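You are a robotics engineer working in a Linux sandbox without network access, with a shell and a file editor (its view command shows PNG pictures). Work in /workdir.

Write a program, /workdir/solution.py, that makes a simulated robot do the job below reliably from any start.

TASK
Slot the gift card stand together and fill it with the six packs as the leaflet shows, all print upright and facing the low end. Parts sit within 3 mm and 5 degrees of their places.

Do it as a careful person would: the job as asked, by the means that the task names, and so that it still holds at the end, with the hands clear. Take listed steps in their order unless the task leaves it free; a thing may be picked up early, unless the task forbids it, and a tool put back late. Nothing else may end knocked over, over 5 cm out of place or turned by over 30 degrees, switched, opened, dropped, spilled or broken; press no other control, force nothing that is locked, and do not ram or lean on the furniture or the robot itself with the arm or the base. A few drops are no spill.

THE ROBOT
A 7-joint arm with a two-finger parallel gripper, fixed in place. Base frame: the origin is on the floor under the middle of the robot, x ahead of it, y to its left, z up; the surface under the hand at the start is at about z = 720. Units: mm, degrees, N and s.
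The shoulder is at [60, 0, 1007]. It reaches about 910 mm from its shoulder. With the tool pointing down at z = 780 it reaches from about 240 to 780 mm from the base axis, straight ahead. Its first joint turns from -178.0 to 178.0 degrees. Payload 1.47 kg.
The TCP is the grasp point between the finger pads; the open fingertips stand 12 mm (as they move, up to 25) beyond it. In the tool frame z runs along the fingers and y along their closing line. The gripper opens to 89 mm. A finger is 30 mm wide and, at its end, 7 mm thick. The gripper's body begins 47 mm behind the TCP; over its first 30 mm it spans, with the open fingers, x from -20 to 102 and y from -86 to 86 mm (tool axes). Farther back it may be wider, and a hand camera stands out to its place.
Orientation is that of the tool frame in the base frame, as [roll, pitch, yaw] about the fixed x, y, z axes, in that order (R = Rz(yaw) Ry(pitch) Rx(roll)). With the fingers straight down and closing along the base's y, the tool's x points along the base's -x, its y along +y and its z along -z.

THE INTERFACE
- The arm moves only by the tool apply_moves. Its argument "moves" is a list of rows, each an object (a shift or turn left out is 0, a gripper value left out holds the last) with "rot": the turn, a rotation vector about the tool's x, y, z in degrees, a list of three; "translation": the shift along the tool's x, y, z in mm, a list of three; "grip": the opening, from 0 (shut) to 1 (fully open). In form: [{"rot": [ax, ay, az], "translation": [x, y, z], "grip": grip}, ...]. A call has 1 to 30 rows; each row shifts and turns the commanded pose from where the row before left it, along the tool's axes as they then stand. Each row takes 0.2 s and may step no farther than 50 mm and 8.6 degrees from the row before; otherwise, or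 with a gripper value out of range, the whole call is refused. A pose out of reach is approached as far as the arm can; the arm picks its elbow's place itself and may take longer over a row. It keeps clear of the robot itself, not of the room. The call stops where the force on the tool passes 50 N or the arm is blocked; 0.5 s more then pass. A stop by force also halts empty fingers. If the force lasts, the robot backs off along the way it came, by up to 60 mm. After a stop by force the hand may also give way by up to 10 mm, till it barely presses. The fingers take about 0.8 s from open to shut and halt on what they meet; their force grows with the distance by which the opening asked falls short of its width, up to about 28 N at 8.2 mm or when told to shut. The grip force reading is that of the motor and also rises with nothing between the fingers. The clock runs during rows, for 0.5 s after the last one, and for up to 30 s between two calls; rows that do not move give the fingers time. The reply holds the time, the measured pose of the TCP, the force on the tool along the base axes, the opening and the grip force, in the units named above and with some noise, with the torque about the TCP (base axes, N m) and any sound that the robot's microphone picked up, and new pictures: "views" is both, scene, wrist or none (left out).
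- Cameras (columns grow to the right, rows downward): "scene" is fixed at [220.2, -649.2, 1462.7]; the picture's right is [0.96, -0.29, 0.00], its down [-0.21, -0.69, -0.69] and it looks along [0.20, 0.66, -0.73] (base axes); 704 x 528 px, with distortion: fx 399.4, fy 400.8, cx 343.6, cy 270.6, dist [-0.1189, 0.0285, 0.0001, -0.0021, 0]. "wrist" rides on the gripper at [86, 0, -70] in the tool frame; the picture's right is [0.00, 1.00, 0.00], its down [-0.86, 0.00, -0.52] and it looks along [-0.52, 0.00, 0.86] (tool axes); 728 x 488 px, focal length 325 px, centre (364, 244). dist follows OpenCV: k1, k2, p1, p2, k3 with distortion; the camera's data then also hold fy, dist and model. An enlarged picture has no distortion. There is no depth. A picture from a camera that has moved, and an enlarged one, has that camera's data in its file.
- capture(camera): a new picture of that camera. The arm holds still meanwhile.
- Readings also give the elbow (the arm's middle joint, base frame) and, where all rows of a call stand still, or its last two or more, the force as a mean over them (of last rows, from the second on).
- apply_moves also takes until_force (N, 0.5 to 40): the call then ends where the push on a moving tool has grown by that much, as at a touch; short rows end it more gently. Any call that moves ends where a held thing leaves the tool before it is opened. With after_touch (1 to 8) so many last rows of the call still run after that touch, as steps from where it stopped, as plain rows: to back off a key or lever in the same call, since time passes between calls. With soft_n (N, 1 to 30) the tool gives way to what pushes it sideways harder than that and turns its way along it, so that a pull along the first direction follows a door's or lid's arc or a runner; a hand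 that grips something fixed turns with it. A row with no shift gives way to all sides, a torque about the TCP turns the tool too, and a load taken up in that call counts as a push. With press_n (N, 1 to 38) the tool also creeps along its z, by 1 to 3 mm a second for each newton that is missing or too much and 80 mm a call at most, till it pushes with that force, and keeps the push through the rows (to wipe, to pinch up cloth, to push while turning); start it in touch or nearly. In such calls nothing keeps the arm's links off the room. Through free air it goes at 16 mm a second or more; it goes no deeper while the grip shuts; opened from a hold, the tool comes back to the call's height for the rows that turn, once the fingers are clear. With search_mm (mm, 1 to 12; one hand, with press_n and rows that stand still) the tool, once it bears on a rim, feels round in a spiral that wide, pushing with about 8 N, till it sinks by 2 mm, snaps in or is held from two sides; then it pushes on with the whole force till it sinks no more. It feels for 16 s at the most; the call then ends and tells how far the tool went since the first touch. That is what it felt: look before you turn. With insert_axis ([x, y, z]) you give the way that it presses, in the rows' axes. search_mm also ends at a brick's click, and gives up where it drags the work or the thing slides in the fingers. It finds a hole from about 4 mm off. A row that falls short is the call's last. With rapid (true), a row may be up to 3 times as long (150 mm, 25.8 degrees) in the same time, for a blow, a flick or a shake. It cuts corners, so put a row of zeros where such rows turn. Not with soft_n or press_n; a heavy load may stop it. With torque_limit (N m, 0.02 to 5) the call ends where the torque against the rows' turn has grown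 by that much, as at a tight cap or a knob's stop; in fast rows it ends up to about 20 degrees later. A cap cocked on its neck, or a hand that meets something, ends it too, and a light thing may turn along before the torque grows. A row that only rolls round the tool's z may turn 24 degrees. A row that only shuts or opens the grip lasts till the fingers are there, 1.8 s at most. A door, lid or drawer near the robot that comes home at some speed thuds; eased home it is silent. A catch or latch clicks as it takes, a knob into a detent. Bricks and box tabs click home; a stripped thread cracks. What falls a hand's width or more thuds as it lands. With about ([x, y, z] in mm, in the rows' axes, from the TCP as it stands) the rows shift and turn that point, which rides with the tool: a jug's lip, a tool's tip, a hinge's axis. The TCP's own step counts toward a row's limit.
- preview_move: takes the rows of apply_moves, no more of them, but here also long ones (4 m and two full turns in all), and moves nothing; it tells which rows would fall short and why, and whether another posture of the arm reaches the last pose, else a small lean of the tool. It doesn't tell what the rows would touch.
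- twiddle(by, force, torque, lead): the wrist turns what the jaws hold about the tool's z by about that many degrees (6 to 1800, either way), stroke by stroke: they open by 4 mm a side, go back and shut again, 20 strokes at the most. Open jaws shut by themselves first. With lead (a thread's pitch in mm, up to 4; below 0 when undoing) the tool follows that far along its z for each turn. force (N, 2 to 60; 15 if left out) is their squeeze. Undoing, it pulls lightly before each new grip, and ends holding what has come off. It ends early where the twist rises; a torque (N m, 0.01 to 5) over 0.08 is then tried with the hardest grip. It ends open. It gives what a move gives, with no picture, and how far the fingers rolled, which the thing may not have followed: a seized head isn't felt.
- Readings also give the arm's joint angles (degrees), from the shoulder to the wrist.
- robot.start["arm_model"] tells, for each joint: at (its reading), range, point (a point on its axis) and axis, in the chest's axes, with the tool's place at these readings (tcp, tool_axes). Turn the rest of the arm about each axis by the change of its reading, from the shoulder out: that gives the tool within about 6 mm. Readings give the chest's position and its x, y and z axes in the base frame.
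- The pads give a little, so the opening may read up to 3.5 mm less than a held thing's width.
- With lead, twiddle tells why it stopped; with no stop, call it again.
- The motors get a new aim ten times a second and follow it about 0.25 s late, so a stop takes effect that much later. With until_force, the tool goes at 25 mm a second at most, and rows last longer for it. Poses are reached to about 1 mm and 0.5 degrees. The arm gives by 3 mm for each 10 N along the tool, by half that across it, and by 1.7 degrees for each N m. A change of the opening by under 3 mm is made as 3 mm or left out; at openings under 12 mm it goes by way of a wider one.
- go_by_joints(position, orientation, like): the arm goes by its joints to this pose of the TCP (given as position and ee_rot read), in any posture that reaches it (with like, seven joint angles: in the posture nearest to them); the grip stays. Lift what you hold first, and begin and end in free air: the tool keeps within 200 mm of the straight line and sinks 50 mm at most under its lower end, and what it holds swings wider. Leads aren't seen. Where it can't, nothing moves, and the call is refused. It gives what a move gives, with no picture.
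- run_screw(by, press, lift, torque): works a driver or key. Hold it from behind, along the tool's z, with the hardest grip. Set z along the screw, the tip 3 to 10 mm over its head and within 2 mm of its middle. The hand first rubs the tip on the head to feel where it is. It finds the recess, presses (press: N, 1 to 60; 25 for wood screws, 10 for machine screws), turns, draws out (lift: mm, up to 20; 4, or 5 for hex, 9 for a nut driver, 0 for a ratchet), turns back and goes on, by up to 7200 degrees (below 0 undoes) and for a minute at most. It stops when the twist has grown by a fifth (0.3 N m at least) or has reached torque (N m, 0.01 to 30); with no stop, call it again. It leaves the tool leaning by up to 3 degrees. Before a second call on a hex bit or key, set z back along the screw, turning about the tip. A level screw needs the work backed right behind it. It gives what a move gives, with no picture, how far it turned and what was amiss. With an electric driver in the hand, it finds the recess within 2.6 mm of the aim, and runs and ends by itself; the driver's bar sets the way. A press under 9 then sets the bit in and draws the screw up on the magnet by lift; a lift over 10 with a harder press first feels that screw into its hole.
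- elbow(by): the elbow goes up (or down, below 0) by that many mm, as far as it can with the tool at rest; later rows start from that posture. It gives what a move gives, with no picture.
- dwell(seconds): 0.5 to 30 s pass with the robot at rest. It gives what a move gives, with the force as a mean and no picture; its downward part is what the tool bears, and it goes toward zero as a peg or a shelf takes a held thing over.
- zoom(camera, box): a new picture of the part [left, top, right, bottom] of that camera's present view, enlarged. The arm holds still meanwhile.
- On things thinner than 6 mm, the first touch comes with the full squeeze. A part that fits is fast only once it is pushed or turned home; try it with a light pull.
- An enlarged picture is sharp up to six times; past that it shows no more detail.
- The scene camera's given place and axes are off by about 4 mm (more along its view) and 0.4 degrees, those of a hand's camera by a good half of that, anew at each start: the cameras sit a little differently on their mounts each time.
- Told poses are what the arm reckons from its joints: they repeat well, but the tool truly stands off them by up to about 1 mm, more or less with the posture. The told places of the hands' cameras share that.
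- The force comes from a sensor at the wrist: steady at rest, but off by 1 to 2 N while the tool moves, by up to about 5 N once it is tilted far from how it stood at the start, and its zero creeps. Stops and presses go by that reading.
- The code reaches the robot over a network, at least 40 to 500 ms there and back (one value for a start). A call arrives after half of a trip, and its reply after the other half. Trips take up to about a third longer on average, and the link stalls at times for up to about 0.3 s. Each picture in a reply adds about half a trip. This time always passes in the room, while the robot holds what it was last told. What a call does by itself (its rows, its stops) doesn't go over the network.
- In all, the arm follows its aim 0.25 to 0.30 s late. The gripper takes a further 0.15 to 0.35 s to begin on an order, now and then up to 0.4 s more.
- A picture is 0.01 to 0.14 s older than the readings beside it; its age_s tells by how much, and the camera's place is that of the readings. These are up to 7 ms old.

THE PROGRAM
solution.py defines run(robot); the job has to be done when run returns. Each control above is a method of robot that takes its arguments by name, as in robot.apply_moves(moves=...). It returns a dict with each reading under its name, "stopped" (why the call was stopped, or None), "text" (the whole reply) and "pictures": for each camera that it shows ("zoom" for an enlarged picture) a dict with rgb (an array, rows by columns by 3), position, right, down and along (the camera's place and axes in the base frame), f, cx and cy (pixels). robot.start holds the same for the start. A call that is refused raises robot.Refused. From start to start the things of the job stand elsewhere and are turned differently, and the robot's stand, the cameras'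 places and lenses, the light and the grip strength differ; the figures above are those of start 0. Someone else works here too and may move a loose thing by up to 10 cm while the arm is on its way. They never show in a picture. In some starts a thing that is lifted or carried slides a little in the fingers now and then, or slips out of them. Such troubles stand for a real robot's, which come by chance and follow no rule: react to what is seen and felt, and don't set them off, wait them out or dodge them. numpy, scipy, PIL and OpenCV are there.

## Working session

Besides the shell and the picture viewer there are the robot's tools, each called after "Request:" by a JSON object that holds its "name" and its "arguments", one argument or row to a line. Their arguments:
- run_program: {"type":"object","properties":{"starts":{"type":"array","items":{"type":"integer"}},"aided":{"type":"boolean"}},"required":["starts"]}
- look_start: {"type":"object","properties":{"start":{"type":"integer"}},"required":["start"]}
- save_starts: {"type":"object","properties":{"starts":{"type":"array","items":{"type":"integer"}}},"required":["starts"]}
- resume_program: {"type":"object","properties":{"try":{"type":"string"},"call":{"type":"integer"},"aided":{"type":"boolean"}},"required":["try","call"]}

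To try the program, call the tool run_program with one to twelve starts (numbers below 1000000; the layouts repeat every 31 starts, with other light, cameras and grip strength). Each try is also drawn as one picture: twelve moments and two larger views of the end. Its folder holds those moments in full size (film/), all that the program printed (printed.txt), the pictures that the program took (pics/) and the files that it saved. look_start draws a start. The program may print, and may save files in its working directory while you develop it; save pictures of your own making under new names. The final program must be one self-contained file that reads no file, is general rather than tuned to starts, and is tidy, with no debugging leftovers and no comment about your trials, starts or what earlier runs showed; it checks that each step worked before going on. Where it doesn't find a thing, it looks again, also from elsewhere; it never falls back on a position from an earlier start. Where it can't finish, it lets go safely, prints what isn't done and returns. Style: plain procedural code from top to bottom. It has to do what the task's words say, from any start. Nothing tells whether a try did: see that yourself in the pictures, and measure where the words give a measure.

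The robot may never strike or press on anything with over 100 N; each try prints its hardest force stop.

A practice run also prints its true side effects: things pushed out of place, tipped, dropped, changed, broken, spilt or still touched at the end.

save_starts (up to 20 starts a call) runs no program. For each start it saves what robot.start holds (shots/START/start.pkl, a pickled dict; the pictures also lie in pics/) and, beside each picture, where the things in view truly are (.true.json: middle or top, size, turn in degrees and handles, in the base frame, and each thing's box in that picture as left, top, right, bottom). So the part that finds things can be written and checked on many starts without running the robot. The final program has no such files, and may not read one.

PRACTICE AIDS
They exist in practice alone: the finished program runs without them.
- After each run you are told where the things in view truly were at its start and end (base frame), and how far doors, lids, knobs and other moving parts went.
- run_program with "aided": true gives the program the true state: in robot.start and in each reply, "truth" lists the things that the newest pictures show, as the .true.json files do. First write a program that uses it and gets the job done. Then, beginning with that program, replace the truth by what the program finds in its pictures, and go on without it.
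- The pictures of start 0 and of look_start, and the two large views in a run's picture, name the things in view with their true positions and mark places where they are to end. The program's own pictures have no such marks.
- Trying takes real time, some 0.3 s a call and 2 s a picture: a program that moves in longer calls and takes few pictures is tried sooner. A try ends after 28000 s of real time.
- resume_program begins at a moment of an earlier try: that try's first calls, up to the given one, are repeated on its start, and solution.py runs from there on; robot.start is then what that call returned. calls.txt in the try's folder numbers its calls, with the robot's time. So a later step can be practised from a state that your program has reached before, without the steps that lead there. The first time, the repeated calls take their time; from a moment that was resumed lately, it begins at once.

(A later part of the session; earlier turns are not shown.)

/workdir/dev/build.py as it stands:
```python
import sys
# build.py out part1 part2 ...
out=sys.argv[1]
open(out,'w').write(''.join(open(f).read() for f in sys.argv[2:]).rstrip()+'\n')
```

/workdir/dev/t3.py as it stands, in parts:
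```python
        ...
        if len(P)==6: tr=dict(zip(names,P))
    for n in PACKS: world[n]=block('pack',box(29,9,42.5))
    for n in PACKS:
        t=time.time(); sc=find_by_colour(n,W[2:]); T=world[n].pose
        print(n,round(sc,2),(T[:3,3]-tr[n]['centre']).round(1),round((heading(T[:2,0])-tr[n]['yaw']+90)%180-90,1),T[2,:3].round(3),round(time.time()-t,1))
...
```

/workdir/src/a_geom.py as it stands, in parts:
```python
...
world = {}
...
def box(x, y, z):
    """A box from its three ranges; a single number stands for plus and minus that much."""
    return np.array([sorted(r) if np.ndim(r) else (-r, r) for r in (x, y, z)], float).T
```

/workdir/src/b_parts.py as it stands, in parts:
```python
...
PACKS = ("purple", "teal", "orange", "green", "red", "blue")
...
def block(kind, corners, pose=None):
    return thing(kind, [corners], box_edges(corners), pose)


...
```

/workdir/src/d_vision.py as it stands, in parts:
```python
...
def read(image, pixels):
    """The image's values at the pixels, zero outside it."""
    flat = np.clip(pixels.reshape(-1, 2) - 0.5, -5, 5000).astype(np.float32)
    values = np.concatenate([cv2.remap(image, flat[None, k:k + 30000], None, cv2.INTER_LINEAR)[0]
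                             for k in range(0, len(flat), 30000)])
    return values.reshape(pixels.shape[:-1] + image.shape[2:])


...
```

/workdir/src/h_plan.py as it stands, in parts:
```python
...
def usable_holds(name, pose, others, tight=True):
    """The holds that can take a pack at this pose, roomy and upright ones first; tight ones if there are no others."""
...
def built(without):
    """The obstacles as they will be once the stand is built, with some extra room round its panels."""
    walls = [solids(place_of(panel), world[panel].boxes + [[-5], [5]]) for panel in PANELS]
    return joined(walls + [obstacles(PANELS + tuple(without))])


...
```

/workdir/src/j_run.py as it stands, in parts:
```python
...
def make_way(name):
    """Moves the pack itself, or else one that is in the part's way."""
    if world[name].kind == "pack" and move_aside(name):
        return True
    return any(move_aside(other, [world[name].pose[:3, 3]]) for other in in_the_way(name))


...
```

```bash
cd /workdir; cat src/h_plan.py src/i_move.py src/j_run.py
```

```text
# ---------------------------------------------------------------- choosing holds

def grasp(x, z, tilt, width, camera_turn=0, axes=np.eye(4), roll=0, spare=16):
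    """A hold with the fingertips at x, z of the given axes that leans towards +x by tilt.

    A hand that comes rolled sideways reaches farther, and the thing lines up with the fingers as they close.
    """
    tip = axes @ shift(x, 0, z) @ rot_y(180 + tilt) @ rot_z(camera_turn)
    rolled = tip @ shift(0, 0, -width / 2 * abs(sin(roll))) @ rot_x(roll)
    return SimpleNamespace(pose=backed(tip, tip_length(width)), taking=backed(rolled, tip_length(width)),
                           width=width, opening=min(89, width + spare))


def final_holds(name):
    """Holds that leave room for the hand in the stand, best first."""
    item = world[name]
    top = item.boxes[:, 1, 2].max()
    if item.kind == "pack":
        return [grasp(16 * cos(tilt) - 7, top - 24, tilt, 58, 180, rot_z(-90)) for tilt in (20, 28, 12, 36, 45, 4)]
    if item.kind == "side":
        return [grasp(30, 78, tilt, 4) for tilt in (0, -10, -20)]
    if item.kind == "header":
        return [grasp(x, top - 36, tilt, 4, 180, rot_z(turn))
                for x, tilt in ((38, 15), (38, 25), (30, 11), (0, 18), (-10, 21)) for turn in (0, 180)]
    return [grasp(78.5 + 16 * cos(tilt), top - 4 - 16 * sin(tilt), tilt, 4, 0, rot_z(turn))
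            for turn in (0, 180) for tilt in (62, 55, 48, 40, 30)]


def other_holds(width, spare, depths, rolls):
    """Holds from all round a pack, across its thickness and across its width or its length."""
    axes, half = (rot_z(-90), 42.5) if width == 58 else (rot_y(90) @ rot_z(-90), 29)
    holds = []
    for tilt, camera_turn in product(range(-165, 181, 15), (180, 0)):
        x, z = np.clip([1.5 * sin(tilt), 1.5 * cos(tilt)], -1, 1)
        holds.append(grasp(12 * x, 19 * z, tilt, 18, camera_turn, spare=spare))
        shares = (0, 0.5, -0.5, 0.75, -0.75)[:1 + 2 * len(depths)]
        for share, depth, roll in product(shares, depths, rolls) if abs(z) < 0.5 else product([0], depths, [0]):
            across = np.sign(x) * (16 * abs(cos(tilt)) + 9 - depth) * (abs(x) > 0.5)
            if depth - width * abs(sin(roll)) > 3.5:
                holds.append(grasp(across, (half - 23.5) * z + share * half, tilt, width, camera_turn, axes, roll, spare))
    return holds


def entry(name):
    """How far above its place a part is clear of what it goes into."""
    return {"side": 14, "header": 64, "divider": 64, "front": 36, "pack": 44}[world[name].kind]


def waiting_pose(name, goal):
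    """Where a part waits before it goes in: above its place and towards the low end."""
    away = -16 * world["base"].pose[:3, 1] * (world[name].kind not in ("side", "header"))
    return shift(*away) @ raised(goal, entry(name) + 14)


def room_to_hold(tool, hold, others):
    """The room that the hand has to come to this pose, close and lift, or to do the same backwards."""
    if tool[2, 2] > -cos(66):
        return -np.inf
    room = min(gap_between(solids(tool, hand_boxes(opening)), others) for opening in (hold.width, hold.opening))
    poses = [backed(tool, 55), backed(tool, 25), tool, raised(tool, 35)]
    return min(room, clearance(poses, hold.opening, others)) if room > 0.8 else room


def room_to_fit(name, goal, hold, others):
    tool = goal @ hold.pose
    return clearance([waiting_pose(name, tool), raised(tool, entry(name)), tool, backed(tool, 45)], hold.width + 10, others)


def is_new(name, tool):
    """Whether this tool pose has not yet been tried in vain on the part."""
    return all(norm((tool - tried)[:3, 3]) > 3 or norm(turn_of(inv(tried) @ tool)) > 3 for tried in world[name].tried)


def plan_fit(name, pose, others, at_stand, margins=(3, 0.8)):
    """The hold and the goal that take the part from this pose straight into its place, or None."""
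    place = world["base"].pose @ PLACES[name]
    goals = [place, place @ rot_z(180)] if world[name].kind in ("divider", "front") else [place]
    for margin, hold, goal in product(margins, final_holds(name), goals):
        if (is_new(name, pose @ hold.taking) and room_to_hold(pose @ hold.taking, hold, others) > margin
                and room_to_fit(name, goal, hold, at_stand) > 0.8):
            return hold, goal
    return None


def free_spots(name, shunned):
    """Places on the board with room round them, away from the shunned points, the handiest first."""
    board = world["board"].pose
    others = obstacles([name])
    standing = obstacles([name, "board"])
    spots = []
    for u, v in product(range(-320, 321, 20), range(-100, 101, 20)):
        pose = board @ shift(u, v, 0)
        if abs(u) > 170 and gap_between(solids(pose, box(36, 36, (2, 90))[None]), others) > 0.5:
            room = gap_between(solids(pose, box(70, 70, (2, 90))[None]), standing)
            room -= sum(max(0, 180 - norm(pose[:2, 3] - point[:2])) for point in shunned)
            reach = norm(pose[:2, 3] - state.shoulder[:2])
            spots.append((abs(reach - 470) + 0.1 * norm(pose[:2, 3] - world[name].pose[:2, 3]) - 4 * room, pose))
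    chosen = []
    for _, pose in sorted(spots, key=lambda spot: spot[0]):
        if all(norm(pose[:3, 3] - other[:3, 3]) > 70 for other in chosen):
            chosen.append(pose)
    return chosen[:5]


def usable_holds(name, pose, others, tight=True):
    """The holds that can take a pack at this pose, roomy and upright ones first; tight ones if there are no others."""
    families = [(58, 16, [16], [0]), (58, 9, [16, 12, 8], [0, 7, -7, 12, -12]), (85, 4, [16, 12, 8], [0, 7, -7])]
    for family in families if tight else families[:1]:
        rooms = [(room_to_hold(pose @ hold.taking, hold, others), hold) for hold in other_holds(*family)]
        rooms.sort(key=lambda entry: 4 * (pose @ entry[1].pose)[2, 2] - min(entry[0], 3))
        holds = [hold for room, hold in rooms if room > 0.8 and is_new(name, pose @ hold.taking)]
        if holds:
            return holds[:60]
    return []


def built(without):
    """The obstacles as they will be once the stand is built, with some extra room round its panels."""
    walls = [solids(place_of(panel), world[panel].boxes + [[-5], [5]]) for panel in PANELS]
    return joined(walls + [obstacles(PANELS + tuple(without))])


def plan_rest(name, pose, holds, spots, others, moves):
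    """A hold and a resting pose from which so many more moves take a pack into its place, or None."""
    later = built([name])
    rests = [shift(0, 0, 42.5), shift(0, 0, 9) @ rot_z(180) @ rot_x(-90), shift(0, 0, 9) @ rot_x(90)]
    for rest, spot, yaw in product(rests, spots, (0, 45, -45, 90, -90, 135, -135, 180)):
        goal = spot @ rot_z(yaw) @ rest
        if gap_between(solids(raised(goal, 5), world[name].boxes), others) < 4.5:
            continue
        hold = next((hold for hold in holds
                     if room_to_hold(goal @ hold.pose, hold, others) > 1 and is_new(name, goal @ hold.pose)), None)
        if hold and (moves == 0 or moves == 1 and plan_fit(name, goal, later, obstacles(PACKS), [3])
                     or moves == 2 and plan_rest(name, goal, usable_holds(name, goal, later, False), spots, later, 1)):
            return hold, goal
    return None


def plan_aside(name, shunned):
    pose, spots, others = world[name].pose, free_spots(name, shunned), obstacles([name])
    holds = usable_holds(name, pose, others)
    return next(filter(None, (plan_rest(name, pose, holds, spots, others, moves) for moves in (1, 2, 0))), None)


def in_the_way(name):
    """The loose packs that keep the hand from the part or from its place, the likeliest first."""
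    item = world[name]
    loose = [other for other in PACKS if other != name and not world[other].placed and world[other].pose is not None]
    loose.sort(key=lambda other: min(norm((world[other].pose - pose)[:3, 3]) for pose in (item.pose, place_of(name))))

    def free_without(names):
        others = obstacles([name] + names)
        return usable_holds(name, item.pose, others) if item.kind == "pack" else plan_fit(name, item.pose, others, others)

    return [other for other in loose[:3] if free_without([other])] or loose[:3] * bool(free_without(loose))


# ---------------------------------------------------------------- taking and placing

def take_hold(item, width):
    """Closes on the thing; from then on it moves with the tool. False where the fingers found something else."""
    set_opening(max(0, width - 7))
    state.opening = width
    trace("  gripped", state.reading["grip_width"], state.reading["gripper_force"])
    if not width - 3.6 < state.reading["grip_width"] < width + 2.5:
        return False
    in_hand = inv(state.tool) @ item.pose
    closing = in_hand[1, :3] * (abs(in_hand[1, :3]) == abs(in_hand[1, :3]).max())
    square = np.cross(in_hand[:3, :3] @ closing / norm(closing), (0, 1, 0))
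    pads = np.array([0, 0, tip_length(width) - 12])
    item.in_hand = shift(*pads) @ frame(turn=np.degrees(square)) @ shift(*-pads) @ in_hand
    item.in_hand[1, 3] -= apply(item.in_hand, corners_of(item).mean(0))[1]
    item.pivot = apply(inv(item.in_hand), pads)
    item.pose = state.tool @ item.in_hand
    item.placed = False
    state.held = item
    return True


def let_go():
    """Opens a little and draws the fingers out."""
    if state.held:
        state.held.pivot = np.zeros(3)
    state.held = None
    set_opening(min(89, state.opening + 10))
    trace("  released", forces())
    slide(backed(state.tool, 45), 5)


def pick(name, hold):
    """Takes the part and lifts it. False where it was not there or is turned otherwise than planned."""
    item = world[name]
    height = entry(name) + 12 if item.placed else 35
    set_opening(hold.opening + 18 * (item.placed and item.kind == "side"))
    if not travel(backed(item.pose @ hold.taking, 55)):
        item.tried.append(item.pose @ hold.taking)
        return False
    before = item.pose
    views = [picture()]
    ranges = (5, 5, 3, 3, 3, 4) if item.kind == "pack" else (1.5, 2.5, 0, 2, 0, 1)
    clarity = locate(item, views, ranges, (0.7, 0.7, 0.3, 0.3, 0.1, 0.3))
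    trace("  standoff", clarity, moved(before, item.pose))
    if clarity < 0.5:
        item.pose = before
        slide(backed(state.tool, 40))
        refind(name)
        return False
    if item.kind == "pack":
        read_print(name, views)
    if norm(turn_of(inv(before) @ item.pose)) > 45:
        return False
    goal = (place_of(name) if item.placed and item.kind == "side" else item.pose) @ hold.taking
    slide(backed(goal, 40))
    if not slide(goal, 3, until_force=5) or not take_hold(item, hold.width):
        trace("  PICK FAILED", err(goal), forces())
        item.tried.append(goal)
        let_go()
        refind(name)
        return False
    item.taken_from = item.pose
    slide(raised(state.tool, height), 5)
    return True


def set_down(goal):
    """Stands the held thing at the goal and lets go. Where it lands on a holder's rim, it tries a little to the side."""
    item = state.held
    item.tried.append(goal @ inv(item.in_hand))
    if not travel(raised(goal, 30) @ inv(item.in_hand)) or not check_hold(hand_views()):
        return False
    for side in (0, 1, -1, 2, -2):
        slide(raised(goal @ shift(0, side, 0), 22) @ inv(item.in_hand), 5, until_force=4)
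        slide(raised(goal @ shift(0, side, 0), -1) @ inv(item.in_hand), 1.7, until_force=4)
        trace("  set down", err(goal @ inv(item.in_hand)), forces())
        if slipped():
            return False
        if item.pose[2, 3] < goal[2, 3] + 9:
            break
    let_go()
    item.pose = goal
    return True


def come_over_stand(name, local):
    """Brings the held part to its waiting pose, after a look from above the stand's top."""
    item, base = state.held, world["base"]
    for _ in range(3):
        waiting = waiting_pose(name, base.pose @ local)
        top = max(apply(part.pose, corners_of(part))[:, 2].max() for part in world.values() if part.placed or part is base)
        rise = top + 12 - apply(waiting, corners_of(item))[:, 2].min()
        if not any(travel(raised(waiting, max(0, height)) @ inv(item.in_hand)) for height in (rise, rise / 2, 0)):
            return False
        views, before = [picture()], base.pose
        if not check_hold(views) or not (check_base(views) or refind_base()):
            return False
        if norm(base.pose[:3, 3] - before[:3, 3]) < 8:
            return travel(waiting_pose(name, base.pose @ local) @ inv(item.in_hand))
    return False


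def notch_offset(local):
    """How far the side panels' notches for a cross panel stand off their places, in the base's frame."""
    notch = (local[1, 3], 0, local[2, 3] + 48)
    return np.mean([apply(inv(world["base"].pose) @ world[side].pose, notch) - apply(PLACES[side], notch)
                    for side in PANELS[:2]], 0)[:2]


def slots_meet(poses):
    """Lowers the header step by step. False at the first load, before that can push a side panel over."""
    loads = []
    for pose in poses:
        slide(pose)
        loads.append(np.array([state.reading["contact_force"][2], state.tool[:3, 1] @ state.reading["ft_torque"] / 0.07]))
        if norm(loads[-1] - loads[0]) > 1.6:
            trace("  RIM", len(loads), loads[-1] - loads[0])
            return False
    return True


def sink(name, goal):
    """Lowers the held part from above its place, and feels for the way in where it lands on a rim."""
    item, axes = state.held, world["base"].pose[:3, :3]
    ahead = -1.2 if item.kind == "divider" else 0

    def tool_at(height, x=0, y=0):
        return shift(*axes @ (x, y, height)) @ goal @ inv(item.in_hand)

    def height():
        return item.pose[2, 3] - goal[2, 3]

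    slide(tool_at(entry(name) + 12, 0, ahead), 5, until_force=6)
    slide(tool_at(entry(name) + 2, 0, ahead), 5, until_force=6)
    trace("  hover", err(tool_at(entry(name) + 2, 0, ahead)), forces())
    for x in {"side": [0], "pack": [0], "header": [0, 2.5, -2.5]}.get(item.kind, [0, 3, -3, 6, -6, 9]):
        if x:
            slide(raised(state.aim, 5), 2.5)
            slide(tool_at(height(), x, ahead), 2.5, until_force=6)
        if item.kind == "header" and not (slide(tool_at(45, x), 2.3, until_force=6)
                                          and slots_meet([tool_at(h, x) for h in np.arange(45, 34, -1.5)])):
            continue
        if not ahead or slide(tool_at(22, x, ahead), 2.2, until_force=6):
            low = tool_at(min(17, height()), x)
            follow(between(state.aim, low, 2.3) + between(low, tool_at(0.3, x), 2.3), until_force=6)
        trace("  down", x, err(tool_at(0)), forces())
        if item.kind == "side" and height() > 3 and not slipped():
            note(state.robot.apply_moves(moves=[{}] * 3, press_n=8, search_mm=4, insert_axis=(-state.tool[2, :3]).tolist()))
            trace("  searched", err(tool_at(0)), forces())
        if slipped() or height() < entry(name) / 2 - 9:
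            return


def insert(name, goal):
    """Lowers the held part into its place and lets go."""
    item, base = state.held, world["base"]
    local = inv(base.pose) @ goal
    if not come_over_stand(name, local):
        return False
    for offset in ((0, 0), (0, 0), (1.5, -1.2), (-1.5, 1.2)):
        views = hand_views()
        if not check_hold(views) or not check_base(views[:1]):
            return False
        if item.kind == "header" and not all(measure(side, views[:1]) > 0.3 and in_place(side) for side in PANELS[:2]):
            return False
        if item.kind not in ("side", "pack"):
            offset += notch_offset(local)
        sink(name, base.pose @ shift(*offset, 0) @ local)
        if not check_hold([picture()]):
            return False
        above = (apply(item.pose, corners_of(item)) - apply(base.pose @ local, corners_of(item)))[:, 2].max()
        trace("  above", above)
        if above < {"side": 4, "front": 9, "pack": 12}.get(item.kind, 22):
            let_go()
            item.placed = True
            return True
        slide(raised(state.aim, entry(name) + 14 - item.pose[2, 3] + (base.pose @ local)[2, 3]), 3)
    return False


def recover(name):
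    """Frees the hand after a failed carry: puts the part back, or looks for it where it has slipped out."""
    if not set_down(world[name].taken_from):
        trace("  LOST", name, forces())
        let_go()
        refind(name)


def carry(name, plan, put):
    hold, goal = plan
    if not pick(name, hold):
        return False
    if put(goal):
        return True
    recover(name)
    return False


# ---------------------------------------------------------------- the job

def move_aside(name, shunned=()):
    """Tries to move a pack into the open. False where there is no way to."""
    plan = plan_aside(name, shunned)
    trace("ASIDE", name, plan and held_as(world[name].pose, plan[0]), plan and moved(world["board"].pose, plan[1]))
    if plan:
        carry(name, plan, set_down)
    return bool(plan)


def make_way(name):
    """Moves the pack itself, or else one that is in the part's way."""
    if world[name].kind == "pack" and move_aside(name):
        return True
    return any(move_aside(other, [world[name].pose[:3, 3]]) for other in in_the_way(name))


def work_on(name):
    """Takes one step towards getting the part into its place. False where there is none to take."""
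    item = world[name]
    if item.pose is None:
        return refind(name) or refind(name)
    others = obstacles([name])
    plan = plan_fit(name, item.pose, others, others)
    trace("PART", name, plan and held_as(item.pose, plan[0]))
    if not plan:
        return make_way(name)
    if carry(name, plan, lambda goal: insert(name, goal)):
        check_stand([name] if item.kind == "pack" else {name, *PANELS[:2]})
    return True


def missing():
    return [name for name in PANELS + PACKS if not in_place(name)]


def run(robot):
    state.robot, state.arm, state.held, state.opening = robot, robot.start["arm_model"], None, 89
    state.chest = shift(*robot.start["chest position"])
    state.shoulder = apply(state.chest, state.arm["point"][0])
    state.mount, state.grey = np.eye(4), np.zeros(3, np.float32)
    world.clear()
    note(robot.start)
    state.whole_view = make_view(robot.start["pictures"]["wrist"], state.tool, 89)
    if not (find_kit() and calibrate()):
        print("Not done: the stand's base was not found.")
        return
    survey()
    for name in PACKS * 2:
        if world[name].pose is not None and not usable_holds(name, world[name].pose, built(PACKS), False):
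            make_way(name)
    for _ in range(60):
        if not missing():
            check_stand(PANELS + PACKS)
        if not missing() or not work_on(missing()[0]):
            break
    print("Not in place: " + ", ".join(missing()) if missing() else "The stand is built and filled.")
```

```bash
cd /workdir; cat src/z_trace.py; cat dev/off.py dev/plan.py dev/mk.sh dev/lg.sh dev/ev.sh; nproc; ls runs | tail -30
```

```text
import pickle, copy, time as _time
_log = []
def trace(*a):
    def f(x):
        if isinstance(x, (float, np.floating)): return f"{x:.2f}"
        if isinstance(x, np.ndarray): return "[" + " ".join(f"{v:g}" for v in x.ravel().round(2)) + "]"
        return str(x)
    _log.append(f"{state.reading['t']:6.1f} #{_count[0]} " + " ".join(f(x) for x in a))
def off(name, ref):
    T = inv(ref) @ world[name].pose
    return f"{T[:3,3].round(1).tolist()} {turn_of(T).round(1).tolist()}"
def moved(a, b):
    T = inv(a) @ b
    return f"{T[:3,3].round(1).tolist()} {turn_of(T).round(1).tolist()}"
def held_as(pose, hold):
    t = pose @ hold.pose
    return f"w{hold.width} z{hold.pose[:3,2].round(2).tolist()} cam{hold.pose[:3,0].round(1).tolist()} plumb{np.degrees(np.arccos(-t[2,2])):.0f}"
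def err(goal):
    B = world['base'].pose[:3, :3]
    return f"e{(B.T @ (state.tool[:3,3] - goal[:3,3])).round(1).tolist()} r{(B.T @ turn_of(state.tool @ inv(goal))).round(1).tolist()}"
def forces():
    r = state.reading; B = world['base'].pose[:3, :3]
    return f"F{(B.T @ r.get('mean force', r['contact_force'])).round(1).tolist()} T{(B.T @ r['ft_torque']).round(2).tolist()} w{r['grip_width']} {'STOP' if r['stopped'] else ''}"
_count = [0]; _shots = {}; _spent = {}
class _Wrap:
    def __init__(s, r): s._r = r; s.start = r.start; s.Refused = r.Refused
    def __getattr__(s, n):
        def call(**k):
            t0 = _time.time(); out = getattr(s._r, n)(**k); _count[0] += 1; _spent[n] = _spent.get(n, 0) + _time.time() - t0
            if n == 'zoom':
                _shots[_count[0]] = dict(tool=state.tool.copy(), mount=state.mount.copy(), grey=state.grey, width=state.reading['grip_width'], truth=out.get('truth'),
                    world={a: dict(vars(b)) for a, b in copy.deepcopy(world).items()}, held=[a for a, b in world.items() if b is state.held])
            elif out.get('stopped') or 'reach' in out['text'] or 'sound' in out['text'] or 'heard' in out['text']:
                _log.append(f"       #{_count[0]} {n}: " + ' | '.join(l for l in out['text'].split('\n') if not l.startswith(('t:','position','ee_rot','contact','mean f','ft_','grip','joint','elbow:','chest')))[:150])
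            return out
        return call
_run = run
def run(robot):
    t = _time.time()
    try:
        _run(_Wrap(robot))
    except Exception:
        import traceback; _log.append(traceback.format_exc()); print('CRASH')
    open('log.txt', 'w').write('\n'.join(_log) + '\n'); pickle.dump(_shots, open('shots.pkl', 'wb'))
    print('real', round(_time.time() - t), {a: round(b) for a, b in _spent.items()})
import sys,glob,json,pickle,time,numpy as np,cv2,os
sys.path.insert(0,'/workdir/dev')
import util
ns={}
for f in sorted(glob.glob('/workdir/src/[a-w]_*.py')): exec(compile(open(f).read(),f,'exec'),ns)
ns['trace']=lambda *a:print(*a); ns['off']=lambda n,r:desc(inv(r)@world[n].pose)
exec('import pickle'+open('/workdir/src/z_trace.py').read().split('_count = [0]')[0].split('import pickle')[1].replace('def trace','def _trace'),ns)
globals().update({k:v for k,v in ns.items() if not k.startswith('__')})
def init(n=0):
    st=pickle.load(open(f'/workdir/shots/{n}/start.pkl','rb'))
    state.arm=st['arm_model']; state.held=None; state.opening=89; state.mount=np.eye(4); state.grey=np.zeros(3)
    state.chest=shift(*st['chest position']); state.shoulder=apply(state.chest,state.arm['point'][0]); world.clear(); return st
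def loadview(f,opening=89):
    c=util.load(f); told=np.eye(4); told[:3]=np.c_[c['right'],c['down'],c['along'],c['position']]
    v=make_view(c,told@inv(CAMERA),opening); v.rgb=c['rgb']; v.name=os.path.basename(f); return v
def draw(v,items=None,k=1.0):
    im=cv2.resize(np.ascontiguousarray(v.rgb[:,:,::-1]),None,fx=k,fy=k,interpolation=cv2.INTER_CUBIC)
    for it in items or [t for t in world.values() if t.pose is not None and len(t.edges)]:
        P,N=edge_samples(v,it)
        if len(P):
            for x,y in project(v,apply(inv(eye(v))@it.pose,P))*k: cv2.circle(im,(int(x),int(y)),1 if k>=1.5 else 0,(0,255,255) if it.kind!='pack' else (255,255,255),-1)
    return im
def show(ims,cols=2,out='/workdir/dev/a.png',rot=True):
    h=max(i.shape[0] for i in ims);w=max(i.shape[1] for i in ims)
    M=np.zeros(((len(ims)+cols-1)//cols*h,cols*w,3),np.uint8)
    for k,i in enumerate(ims): M[k//cols*h:k//cols*h+i.shape[0],k%cols*w:k%cols*w+i.shape[1]]=i[::-1,::-1] if rot else i
    cv2.imwrite(out,M)
def desc(T): return np.r_[T[:3,3],turn_of(T)].round(2).tolist()
def ortho(v,pose,xr,yr,s):
    X,Y=np.meshgrid(np.arange(xr[0],xr[1],1/s),np.arange(yr[1],yr[0],-1/s))
    return read(np.ascontiguousarray(v.rgb[:,:,::-1]),project(v,apply(inv(eye(v))@pose,np.dstack([X,Y,0*X]))))
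_cache={}
def restore(run,num):
    """state as it was when call num (a zoom) was taken"""
    d=glob.glob(f'/workdir/runs/{run}*')[0]
    if d not in _cache: _cache[d]=(pickle.load(open(d+'/shots.pkl','rb')),sorted(glob.glob(d+'/pics/*zoom.png')))
    shots,fs=_cache[d]; keys=sorted(shots); sh=shots[num]; f=fs[keys.index(num)]
    if not hasattr(state,'arm'): init(int(d.split('start')[1])%31)
    import copy
    world.clear(); world.update({k:SimpleNamespace(**copy.deepcopy(v)) for k,v in sh['world'].items()})
    state.mount=sh['mount'].copy(); state.tool=sh['tool']; state.grey=sh['grey']; state.held=world[sh['held'][0]] if sh['held'] else None
    state.reading={'grip_width':sh['width'],'t':0}; state.opening=sh['width']
    c=util.load(f); v=make_view(c,sh['tool'],max(0,sh['width'])); v.rgb=c['rgb']; v.truth=sh['truth']; v.name=os.path.basename(f); return v
def nums(run): 
    d=glob.glob(f'/workdir/runs/{run}*')[0]; return sorted(pickle.load(open(d+'/shots.pkl','rb')))
from off import *
import sys
def layout(s,flip=0):
    init(s); th={}
    for c in ('scene','wrist'):
        for t in json.load(open(f'/workdir/shots/{s}/pics/000_{c}.true.json'))['things']: th[(t['name'],tuple(t['centre']))]=t
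    T=list(th.values())
    hd=[t for t in T if t['name'].startswith('tall')][0]; yaw=[t for t in T if t['name']=='stepped side panel'][0]['yaw']
    B=shift(*hd['centre'][:2],729)@rot_z(yaw)@shift(-360,40,0)
    world['table']=block('room',box(2000,2000,(620,720)),np.eye(4))
    world['board']=kit_board(); world['board'].pose=B
    world['base']=stand_base(); world['base'].pose=B@shift(0,0,16)
    world['behind']=block('room',box(700,(330,700),(0,270)),B)
    for name,u in RACK.items():
        item=world[name]=(side_panel() if "side" in name else cross_panel("header", 152, 40) if name == "header" else cross_panel("front", 36, 12) if name == "front" else cross_panel("divider", 64, 40))
        item.pose=B@shift(u,-40,0)@rot_z(90 if item.kind=='side' else -90)
    lf=[t for t in T if 'leaflet' in t['name']]
    if lf:
        world['leaflet']=leaflet(); world['leaflet'].pose=shift(*lf[0]['centre'][:2],725)@rot_z(lf[0]['yaw'] if abs(wrap(lf[0]['yaw']-yaw))<30 else yaw)@shift(0,-75,0)
    P=[t for t in T if t['name'].startswith('gift')]
    for name,t in zip(PACKS,P):
        rest=np.eye(4) if t['tilt']<45 else rot_x(90 if flip&2 else -90)
        world[name]=block('pack',box(29,9,42.5),shift(*t['centre'])@rot_z(t['yaw']+180*(flip&1))@rest)
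    return [n for n in PACKS if n in world],P
if __name__=='__main__':
  def carry(name,plan,put):
    world[name].pose=plan[1]; L=inv(world['board'].pose)@plan[1]; out[-1]+=f"({name[0]}{'R' if L[2,2]>0.5 else 'L'}{'' if np.allclose(plan[0].pose,plan[0].taking) else '~'})"
  ns['carry']=carry; ns['trace']=lambda *a:None
  for s in map(int,sys.argv[2:]):
    t0=time.time(); packs,P=layout(s,int(sys.argv[1])); out=['pre']
    for name in packs*3:
        if not usable_holds(world[name].pose,built(PACKS)) and not make_way(name): out[-1]+='FAIL'
    for name in list(PANELS)+packs:
        item=world[name]; out.append(name[0]+name.split()[-1][0]+':' if name in PANELS else f"| {name[0]}{'' if item.pose[2,2]>0.5 else '_'}:")
        for k in range(6):
            o=obstacles([name]); p=plan_fit(name,item.pose,o,o)
            if p:
                out[-1]+=f"F{np.degrees(np.arccos(-p[0].pose[2,2])):.0f}{'b' if p[0].pose[0,2]>0.01 and item.kind!='pack' else ''}{'t' if (inv(world['base'].pose@PLACES[name])@p[1])[0,0]<0 else ''}"; item.pose=p[1]; break
            if not make_way(name): break
        if not p: out[-1]+='FAIL'; item.pose=world['base'].pose@PLACES[name]
        item.placed=True
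    print(s,f'{time.time()-t0:.0f}s',' '.join(out),flush=True)
#!/bin/bash
cd /workdir; python3 dev/build.py solution.py src/[a-w]_*.py src/z_trace.py $@ && python3 -m py_compile solution.py && (python3 -m pyflakes solution.py 2>/dev/null | head); wc -l solution.py
#!/bin/bash
# compact log: lg.sh run [from-call] [to-call]
awk -v a=${2:-0} -v b=${3:-9999} '{n=$2; if ($1 ~ /^#/) n=$1; sub("#","",n); if (n+0>=a && n+0<=b || $0 !~ /#/) print}' /workdir/runs/$1/log.txt | grep -vE "^ *[0-9.]+ #[0-9]+   (base 0.[6-9]|hover|released)" | sed -E 's/apply_moves: stopped in row ([0-9]+): the force on the tool changed.*/touch r\1/; s/ +/ /g; s/, /,/g; s/-0\.0([],])/0\1/g; s/\.0([],])/\1/g' | cut -c1-${W:-150}
#!/bin/bash
# only the unusual lines
/workdir/dev/lg.sh "$@" | grep -vE "hold 0.[6-9].* \[-?[01](\.[0-9])?,-?[01](\.[0-9])?,-?[01](\.[0-9])?\] \[-?[01](\.[0-9])?,-?[01](\.[0-9])?,-?[01](\.[0-9])?\]|standoff 0.[6-9].* \[-?[012](\.[0-9])?,-?[012](\.[0-9])?,-?[012](\.[0-9])?\] \[|gripped (4|58|18)\.[01]|above [0-3]\.|above -|down e\[[^]]*,-?[0-2](\.[0-9])?\] r.* $|placed .* 0.[5-9].* \[-?[01](\.[0-9])?,-?[012](\.[0-9])?,-?[01](\.[0-9])?\] \[-?[01](\.[0-9])?,-?[01](\.[0-9])?,-?[012](\.[0-9])?\]|print .* 0 True|touch r" | sed -E 's/ r\[[^]]*\] F/ F/; s/ T\[[^]]*\]//; s/ z\[[^]]*\] cam\[[^]]*\]//'
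2
002_start1
004_start0
005_start0
006_start0
007_start0
008_start0
009_start0
010_start0
010_start3
010_start5
010_start7
011_start10
011_start5
012_start5
013_start5
014_start0
014_start10
014_start7
015_start10
016_start10
017_start0
017_start10
017_start18
017_start20
017_start24
017_start9
018_start9
019_start9
```

```bash
cd /workdir; python3 - <<'E'
s=open('dev/plan.py').read()
s=s.replace("for name in packs*3:\n        if not usable_holds(world[name].pose,built(PACKS)) and not make_way(name): out[-1]+='FAIL'",
"for name in packs*2:\n        if not usable_holds(name,world[name].pose,built(PACKS),False) and not make_way(name): out[-1]+='FAIL'")
s=s.replace("    return [n for n in PACKS if n in world],P","    for n in PACKS:\n        if n not in world: world[n]=block('pack',box(29,9,42.5))\n    return [n for n in PACKS if world[n].pose is not None],P")
open('dev/plan.py','w').write(s)
E
cd dev; timeout 500 python3 plan.py 0 0 9 20 24 6 2>&1 | tail -20
```

```text
0 8s pre ls:F0 rs:F0 hh:F15 bd:F62t fd:F62 ff:F62 | p:F20 | t:F20 | o:F20 | g_:(gL)(gL)F28 | r:F12 | b:F36
9 7s pre(pL) ls:F0 rs:F0 hh:F15 bd:F62t fd:F40 ff:F48 | p_:(pR)F20 | t:(tR)F20 | o:F20 | g:(gR)F20 | r:F12 | b:F20
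20 6s pre ls:F0 rs:F0 hh:F15 bd:F62t fd:F62 ff:F62 | p:F20 | t_:(tL~)F28 | o:F20 | g:F20 | r:(rR)F4 | b:F20
24 12s pre(bR)(tR) ls:F0 rs:F0 hh:F15 bd:F62 fd:F62 ff:F55 | p:F12 | t:F12 | o:(oR)F20 | g:F20 | r:F12 | b:F12
6 6s pre ls:F0 rs:F0 hh:F15 bd:F62t fd:F48t ff:F48 | p_:(pL)(pR)F20 | t:F20 | o:F20 | g:(gR)F12 | r:F12 | b_:(bR)F20
```

```bash
cd /workdir; bash dev/mk.sh
```

```text
1538 solution.py
```

Request:
{"name": "run_program", "arguments": {
  "starts": [9,10,20,24,6,13],
  "aided": true
}}

```text
start 9: the program ran to its end; ended at 1061 s after 463 calls; force stops 0; side effects: none; picture: runs/020_start9/film.png
truly, at the start (base frame, mm): stepped side panel middle [619.0, 187.0, 789.0], turned -45.0 degrees; stepped side panel middle [651.0, 155.0, 789.0], turned -45.0 degrees; low front panel middle [684.0, 122.0, 747.0], turned -135.0 degrees; divider panel middle [716.0, 90.0, 761.0], turned -135.0 degrees; divider panel middle [749.0, 57.0, 761.0], turned -135.0 degrees; tall header panel middle [781.0, 25.0, 805.0], turned -135.0 degrees; gift card pack middle [641.0, 513.0, 729.0], turned 137.0 degrees; gift card pack middle [466.0, 415.0, 771.0], turned 29.0 degrees; gift card pack middle [416.0, 267.0, 771.0], turned 163.0 degrees; gift card pack middle [530.0, 510.0, 771.0], turned 84.0 degrees; gift card pack middle [284.0, 386.0, 771.0], turned 172.0 degrees; gift card pack middle [353.0, 653.0, 762.0], turned 61.0 degrees
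truly, at the end (base frame, mm): stepped side panel middle [503.0, 360.0, 797.0], turned -45.0 degrees; stepped side panel middle [607.0, 255.0, 797.0], turned -44.0 degrees; low front panel middle [527.0, 279.0, 763.0], turned -45.0 degrees; divider panel middle [546.0, 299.0, 777.0], turned -45.0 degrees; divider panel middle [564.0, 316.0, 805.0], turned 135.0 degrees; tall header panel middle [583.0, 335.0, 877.0], turned -45.0 degrees; gift card pack middle [508.0, 317.0, 787.0], turned -45.0 degrees; gift card pack middle [565.0, 261.0, 787.0], turned -45.0 degrees; gift card pack middle [526.0, 335.0, 815.0], turned -45.0 degrees; gift card pack middle [582.0, 279.0, 815.0], turned -45.0 degrees; gift card pack middle [545.0, 353.0, 843.0], turned -45.0 degrees; gift card pack middle [601.0, 297.0, 843.0], turned -45.0 degrees; stepped stand base middle [555.0, 308.0, 771.0], turned -45.0 degrees; card stand kit board middle [555.0, 308.0, 732.0], turned -45.0 degrees
truly, parts that move: embossing roller carrier plate slides from 0 (shut) to 250 (open) mm: 0 at the start, 0 to 0 on the way, 0 at the end
The stand is built and filled.
real 1110 {'apply_moves': 895, 'go_by_joints': 2, 'zoom': 87, 'elbow': 7}

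start 10: the program ran to its end; ended at 1171 s after 484 calls; force stops 0; side effects: none; picture: runs/020_start10/film.png
truly, at the start (base frame, mm): stepped side panel middle [654.0, 152.0, 789.0], turned -45.0 degrees; stepped side panel middle [687.0, 119.0, 789.0], turned -45.0 degrees; low front panel middle [719.0, 87.0, 747.0], turned -135.0 degrees; divider panel middle [752.0, 54.0, 761.0], turned -135.0 degrees; divider panel middle [784.0, 22.0, 761.0], turned -135.0 degrees; tall header panel middle [817.0, -11.0, 805.0], turned -135.0 degrees; gift card pack middle [492.0, 391.0, 771.0], turned -128.0 degrees; gift card pack middle [615.0, 414.0, 771.0], turned -47.0 degrees; gift card pack middle [337.0, 349.0, 771.0], turned -122.0 degrees; gift card pack middle [420.0, 612.0, 771.0], turned -134.0 degrees; gift card pack middle [399.0, 336.0, 771.0], turned -143.0 degrees; gift card pack middle [542.0, 532.0, 771.0], turned 91.0 degrees
truly, at the end (base frame, mm): stepped side panel middle [538.0, 324.0, 797.0], turned -44.0 degrees; stepped side panel middle [643.0, 220.0, 797.0], turned -44.0 degrees; low front panel middle [563.0, 244.0, 763.0], turned -45.0 degrees; divider panel middle [581.0, 263.0, 777.0], turned 135.0 degrees; divider panel middle [599.0, 281.0, 805.0], turned 135.0 degrees; tall header panel middle [617.0, 300.0, 877.0], turned -45.0 degrees; gift card pack middle [543.0, 281.0, 787.0], turned -45.0 degrees; gift card pack middle [600.0, 225.0, 787.0], turned -45.0 degrees; gift card pack middle [561.0, 299.0, 815.0], turned -44.0 degrees; gift card pack middle [619.0, 244.0, 815.0], turned -45.0 degrees; gift card pack middle [579.0, 318.0, 843.0], turned -45.0 degrees; gift card pack middle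 [637.0, 262.0, 843.0], turned -45.0 degrees; stepped stand base middle [590.0, 272.0, 771.0], turned -45.0 degrees; card stand kit board middle [590.0, 272.0, 732.0], turned -45.0 degrees
truly, parts that move: embossing roller carrier plate slides from 0 (shut) to 250 (open) mm: 0 at the start, 0 to 0 on the way, 0 at the end
The stand is built and filled.
real 1177 {'apply_moves': 958, 'go_by_joints': 2, 'zoom': 105, 'elbow': 6}

start 20: the program ran to its end; ended at 842 s after 328 calls; force stops 0; side effects: none; picture: runs/020_start20/film.png
truly, at the start (base frame, mm): stepped side panel middle [470.0, -305.0, 789.0], turned -90.0 degrees; stepped side panel middle [470.0, -351.0, 789.0], turned -90.0 degrees; low front panel middle [470.0, -397.0, 747.0], turned -180.0 degrees; divider panel middle [470.0, -443.0, 761.0], turned -180.0 degrees; divider panel middle [470.0, -489.0, 761.0], turned -180.0 degrees; tall header panel middle [470.0, -535.0, 805.0], turned -180.0 degrees; gift card pack middle [642.0, 27.0, 771.0], turned -158.0 degrees; gift card pack middle [704.0, 141.0, 729.0], turned -26.0 degrees; gift card pack middle [387.0, 48.0, 771.0], turned -174.0 degrees; gift card pack middle [624.0, -93.0, 771.0], turned 95.0 degrees; gift card pack middle [388.0, -87.0, 771.0], turned -112.0 degrees; gift card pack middle [647.0, 183.0, 771.0], turned -27.0 degrees; stepped stand base middle [510.0, -175.0, 771.0], turned -90.0 degrees; card stand kit board middle [510.0, -175.0, 732.0], turned -90.0 degrees
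truly, at the end (base frame, mm): stepped side panel middle [510.0, -102.0, 797.0], turned -90.0 degrees; stepped side panel middle [509.0, -250.0, 797.0], turned -90.0 degrees; low front panel middle [471.0, -176.0, 763.0], turned -90.0 degrees; divider panel middle [497.0, -175.0, 777.0], turned -90.0 degrees; divider panel middle [522.0, -176.0, 805.0], turned 90.0 degrees; tall header panel middle [547.0, -176.0, 877.0], turned -90.0 degrees; gift card pack middle [483.0, -135.0, 787.0], turned -90.0 degrees; gift card pack middle [483.0, -215.0, 787.0], turned -89.0 degrees; gift card pack middle [508.0, -134.0, 815.0], turned -90.0 degrees; gift card pack middle [509.0, -215.0, 815.0], turned -90.0 degrees; gift card pack middle [538.0, -136.0, 844.0], turned -90.0 degrees; gift card pack middle [534.0, -215.0, 843.0], turned -90.0 degrees; stepped stand base middle [510.0, -175.0, 771.0], turned -90.0 degrees; card stand kit board middle [510.0, -175.0, 732.0], turned -90.0 degrees
The stand is built and filled.
real 891 {'apply_moves': 709, 'go_by_joints': 3, 'zoom': 93, 'elbow': 3}

start 24: the program ran to its end; ended at 1072 s after 423 calls; force stops 0; side effects: none; picture: runs/020_start24/film.png
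truly, at the start (base frame, mm): stepped side panel middle [513.0, 293.0, 789.0], turned -45.0 degrees; stepped side panel middle [545.0, 261.0, 789.0], turned -45.0 degrees; low front panel middle [578.0, 228.0, 747.0], turned -135.0 degrees; divider panel middle [610.0, 196.0, 761.0], turned -135.0 degrees; divider panel middle [643.0, 163.0, 761.0], turned -135.0 degrees; tall header panel middle [675.0, 131.0, 805.0], turned -135.0 degrees; gift card pack middle [306.0, 511.0, 771.0], turned 33.0 degrees; gift card pack middle [552.0, 589.0, 734.0], turned 177.0 degrees; gift card pack middle [142.0, 556.0, 771.0], turned 130.0 degrees; gift card pack middle [282.0, 646.0, 771.0], turned 4.0 degrees; gift card pack middle [273.0, 409.0, 771.0], turned 35.0 degrees; gift card pack middle [478.0, 567.0, 771.0], turned -49.0 degrees
truly, at the end (base frame, mm): stepped side panel middle [398.0, 464.0, 797.0], turned -45.0 degrees; stepped side panel middle [503.0, 359.0, 797.0], turned -45.0 degrees; low front panel middle [422.0, 385.0, 763.0], turned -45.0 degrees; divider panel middle [441.0, 403.0, 777.0], turned -45.0 degrees; divider panel middle [459.0, 420.0, 805.0], turned -45.0 degrees; tall header panel middle [478.0, 438.0, 877.0], turned -45.0 degrees; gift card pack middle [402.0, 422.0, 787.0], turned -45.0 degrees; gift card pack middle [459.0, 366.0, 787.0], turned -45.0 degrees; gift card pack middle [421.0, 439.0, 815.0], turned -45.0 degrees; gift card pack middle [476.0, 384.0, 815.0], turned -45.0 degrees; gift card pack middle [439.0, 457.0, 843.0], turned -46.0 degrees; gift card pack middle [494.0, 402.0, 843.0], turned -45.0 degrees; stepped stand base middle [449.0, 413.0, 771.0], turned -45.0 degrees; card stand kit board middle [449.0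, 414.0, 732.0], turned -45.0 degrees
Not in place: purple
real 1234 {'apply_moves': 993, 'go_by_joints': 3, 'zoom': 124, 'elbow': 8}

start 6: the program ran to its end; ended at 2294 s after 952 calls; force stops 0; side effects: none; picture: runs/020_start6/film.png
truly, at the start (base frame, mm): stepped side panel middle [619.0, 187.0, 789.0], turned -45.0 degrees; stepped side panel middle [651.0, 155.0, 789.0], turned -45.0 degrees; low front panel middle [684.0, 122.0, 747.0], turned -135.0 degrees; divider panel middle [716.0, 90.0, 761.0], turned -135.0 degrees; divider panel middle [749.0, 57.0, 761.0], turned -135.0 degrees; tall header panel middle [781.0, 25.0, 805.0], turned -135.0 degrees; gift card pack middle [516.0, 622.0, 734.0], turned -172.0 degrees; gift card pack middle [448.0, 434.0, 771.0], turned 165.0 degrees; gift card pack middle [223.0, 446.0, 771.0], turned -69.0 degrees; gift card pack middle [552.0, 469.0, 771.0], turned 52.0 degrees; gift card pack middle [409.0, 375.0, 771.0], turned -65.0 degrees; gift card pack middle [241.0, 596.0, 729.0], turned 58.0 degrees; stepped stand base middle [555.0, 307.0, 771.0], turned -45.0 degrees; card stand kit board middle [555.0, 307.0, 732.0], turned -45.0 degrees
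truly, at the end (base frame, mm): stepped side panel middle [502.0, 360.0, 797.0], turned -45.0 degrees; stepped side panel middle [607.0, 256.0, 797.0], turned -45.0 degrees; low front panel middle [527.0, 281.0, 763.0], turned -44.0 degrees; divider panel middle [545.0, 299.0, 777.0], turned 135.0 degrees; divider panel middle [563.0, 318.0, 805.0], turned 135.0 degrees; tall header panel middle [582.0, 336.0, 877.0], turned -44.0 degrees; gift card pack middle [315.0, 403.0, 771.0], turned 0.0 degrees; gift card pack middle [427.0, 435.0, 771.0], turned 1.0 degrees; gift card pack middle [223.0, 446.0, 771.0], turned -69.0 degrees; gift card pack middle [498.0, 504.0, 771.0], turned -90.0 degrees; gift card pack middle [544.0, 354.0, 843.0], turned -45.0 degrees; gift card pack middle [712.0, 205.0, 738.0], turned -135.0 degrees; stepped stand base middle [555.0, 308.0, 771.0], turned -45.0 degrees; card stand kit board middle [555.0, 307.0, 732.0], turned -45.0 degrees; card stand leaflet middle [599.0, 752.0, 853.0], turned -50.0 degrees
Not in place: teal, orange, green, red, blue
real 2339 {'apply_moves': 1861, 'go_by_joints': 1, 'zoom': 117, 'elbow': 3}

start 13: the program ran to its end; ended at 1193 s after 538 calls; force stops 0; side effects: none; picture: runs/020_start13/film.png
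truly, at the start (base frame, mm): stepped side panel middle [470.0, -255.0, 789.0], turned -90.0 degrees; stepped side panel middle [470.0, -301.0, 789.0], turned -90.0 degrees; low front panel middle [470.0, -347.0, 747.0], turned 180.0 degrees; divider panel middle [470.0, -393.0, 761.0], turned 180.0 degrees; divider panel middle [470.0, -439.0, 761.0], turned 180.0 degrees; tall header panel middle [470.0, -485.0, 805.0], turned 180.0 degrees; gift card pack middle [714.0, 85.0, 762.0], turned -107.0 degrees; gift card pack middle [615.0, -145.0, 771.0], turned -137.0 degrees; gift card pack middle [453.0, 24.0, 771.0], turned -2.0 degrees; gift card pack middle [676.0, 258.0, 762.0], turned 123.0 degrees; gift card pack middle [374.0, 176.0, 771.0], turned -177.0 degrees; gift card pack middle [706.0, -20.0, 762.0], turned -95.0 degrees; stepped stand base middle [510.0, -125.0, 771.0], turned -90.0 degrees
truly, at the end (base frame, mm): stepped side panel middle [510.0, -52.0, 797.0], turned -90.0 degrees; stepped side panel middle [509.0, -200.0, 797.0], turned -90.0 degrees; low front panel middle [471.0, -126.0, 763.0], turned -90.0 degrees; divider panel middle [497.0, -126.0, 777.0], turned -90.0 degrees; divider panel middle [522.0, -126.0, 805.0], turned -90.0 degrees; tall header panel middle [549.0, -126.0, 877.0], turned -90.0 degrees; gift card pack middle [482.0, -84.0, 787.0], turned -90.0 degrees; gift card pack middle [484.0, -165.0, 787.0], turned -90.0 degrees; gift card pack middle [509.0, -85.0, 815.0], turned -90.0 degrees; gift card pack middle [510.0, -166.0, 815.0], turned -90.0 degrees; gift card pack middle [535.0, -85.0, 843.0], turned -90.0 degrees; gift card pack middle [535.0, -165.0, 843.0], turned -90.0 degrees; stepped stand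 base middle [510.0, -125.0, 771.0], turned -90.0 degrees; card stand kit board middle [510.0, -125.0, 732.0], turned -90.0 degrees
truly, parts that move: embossing roller carrier plate slides from 0 (shut) to 250 (open) mm: 0 at the start, 0 to 0 on the way, 0 at the end
The arm could not change its posture.
The arm could not change its posture.
The arm could not change its posture.
The stand is built and filled.
real 1234 {'apply_moves': 992, 'go_by_joints': 4, 'zoom': 121, 'elbow': 7}
```

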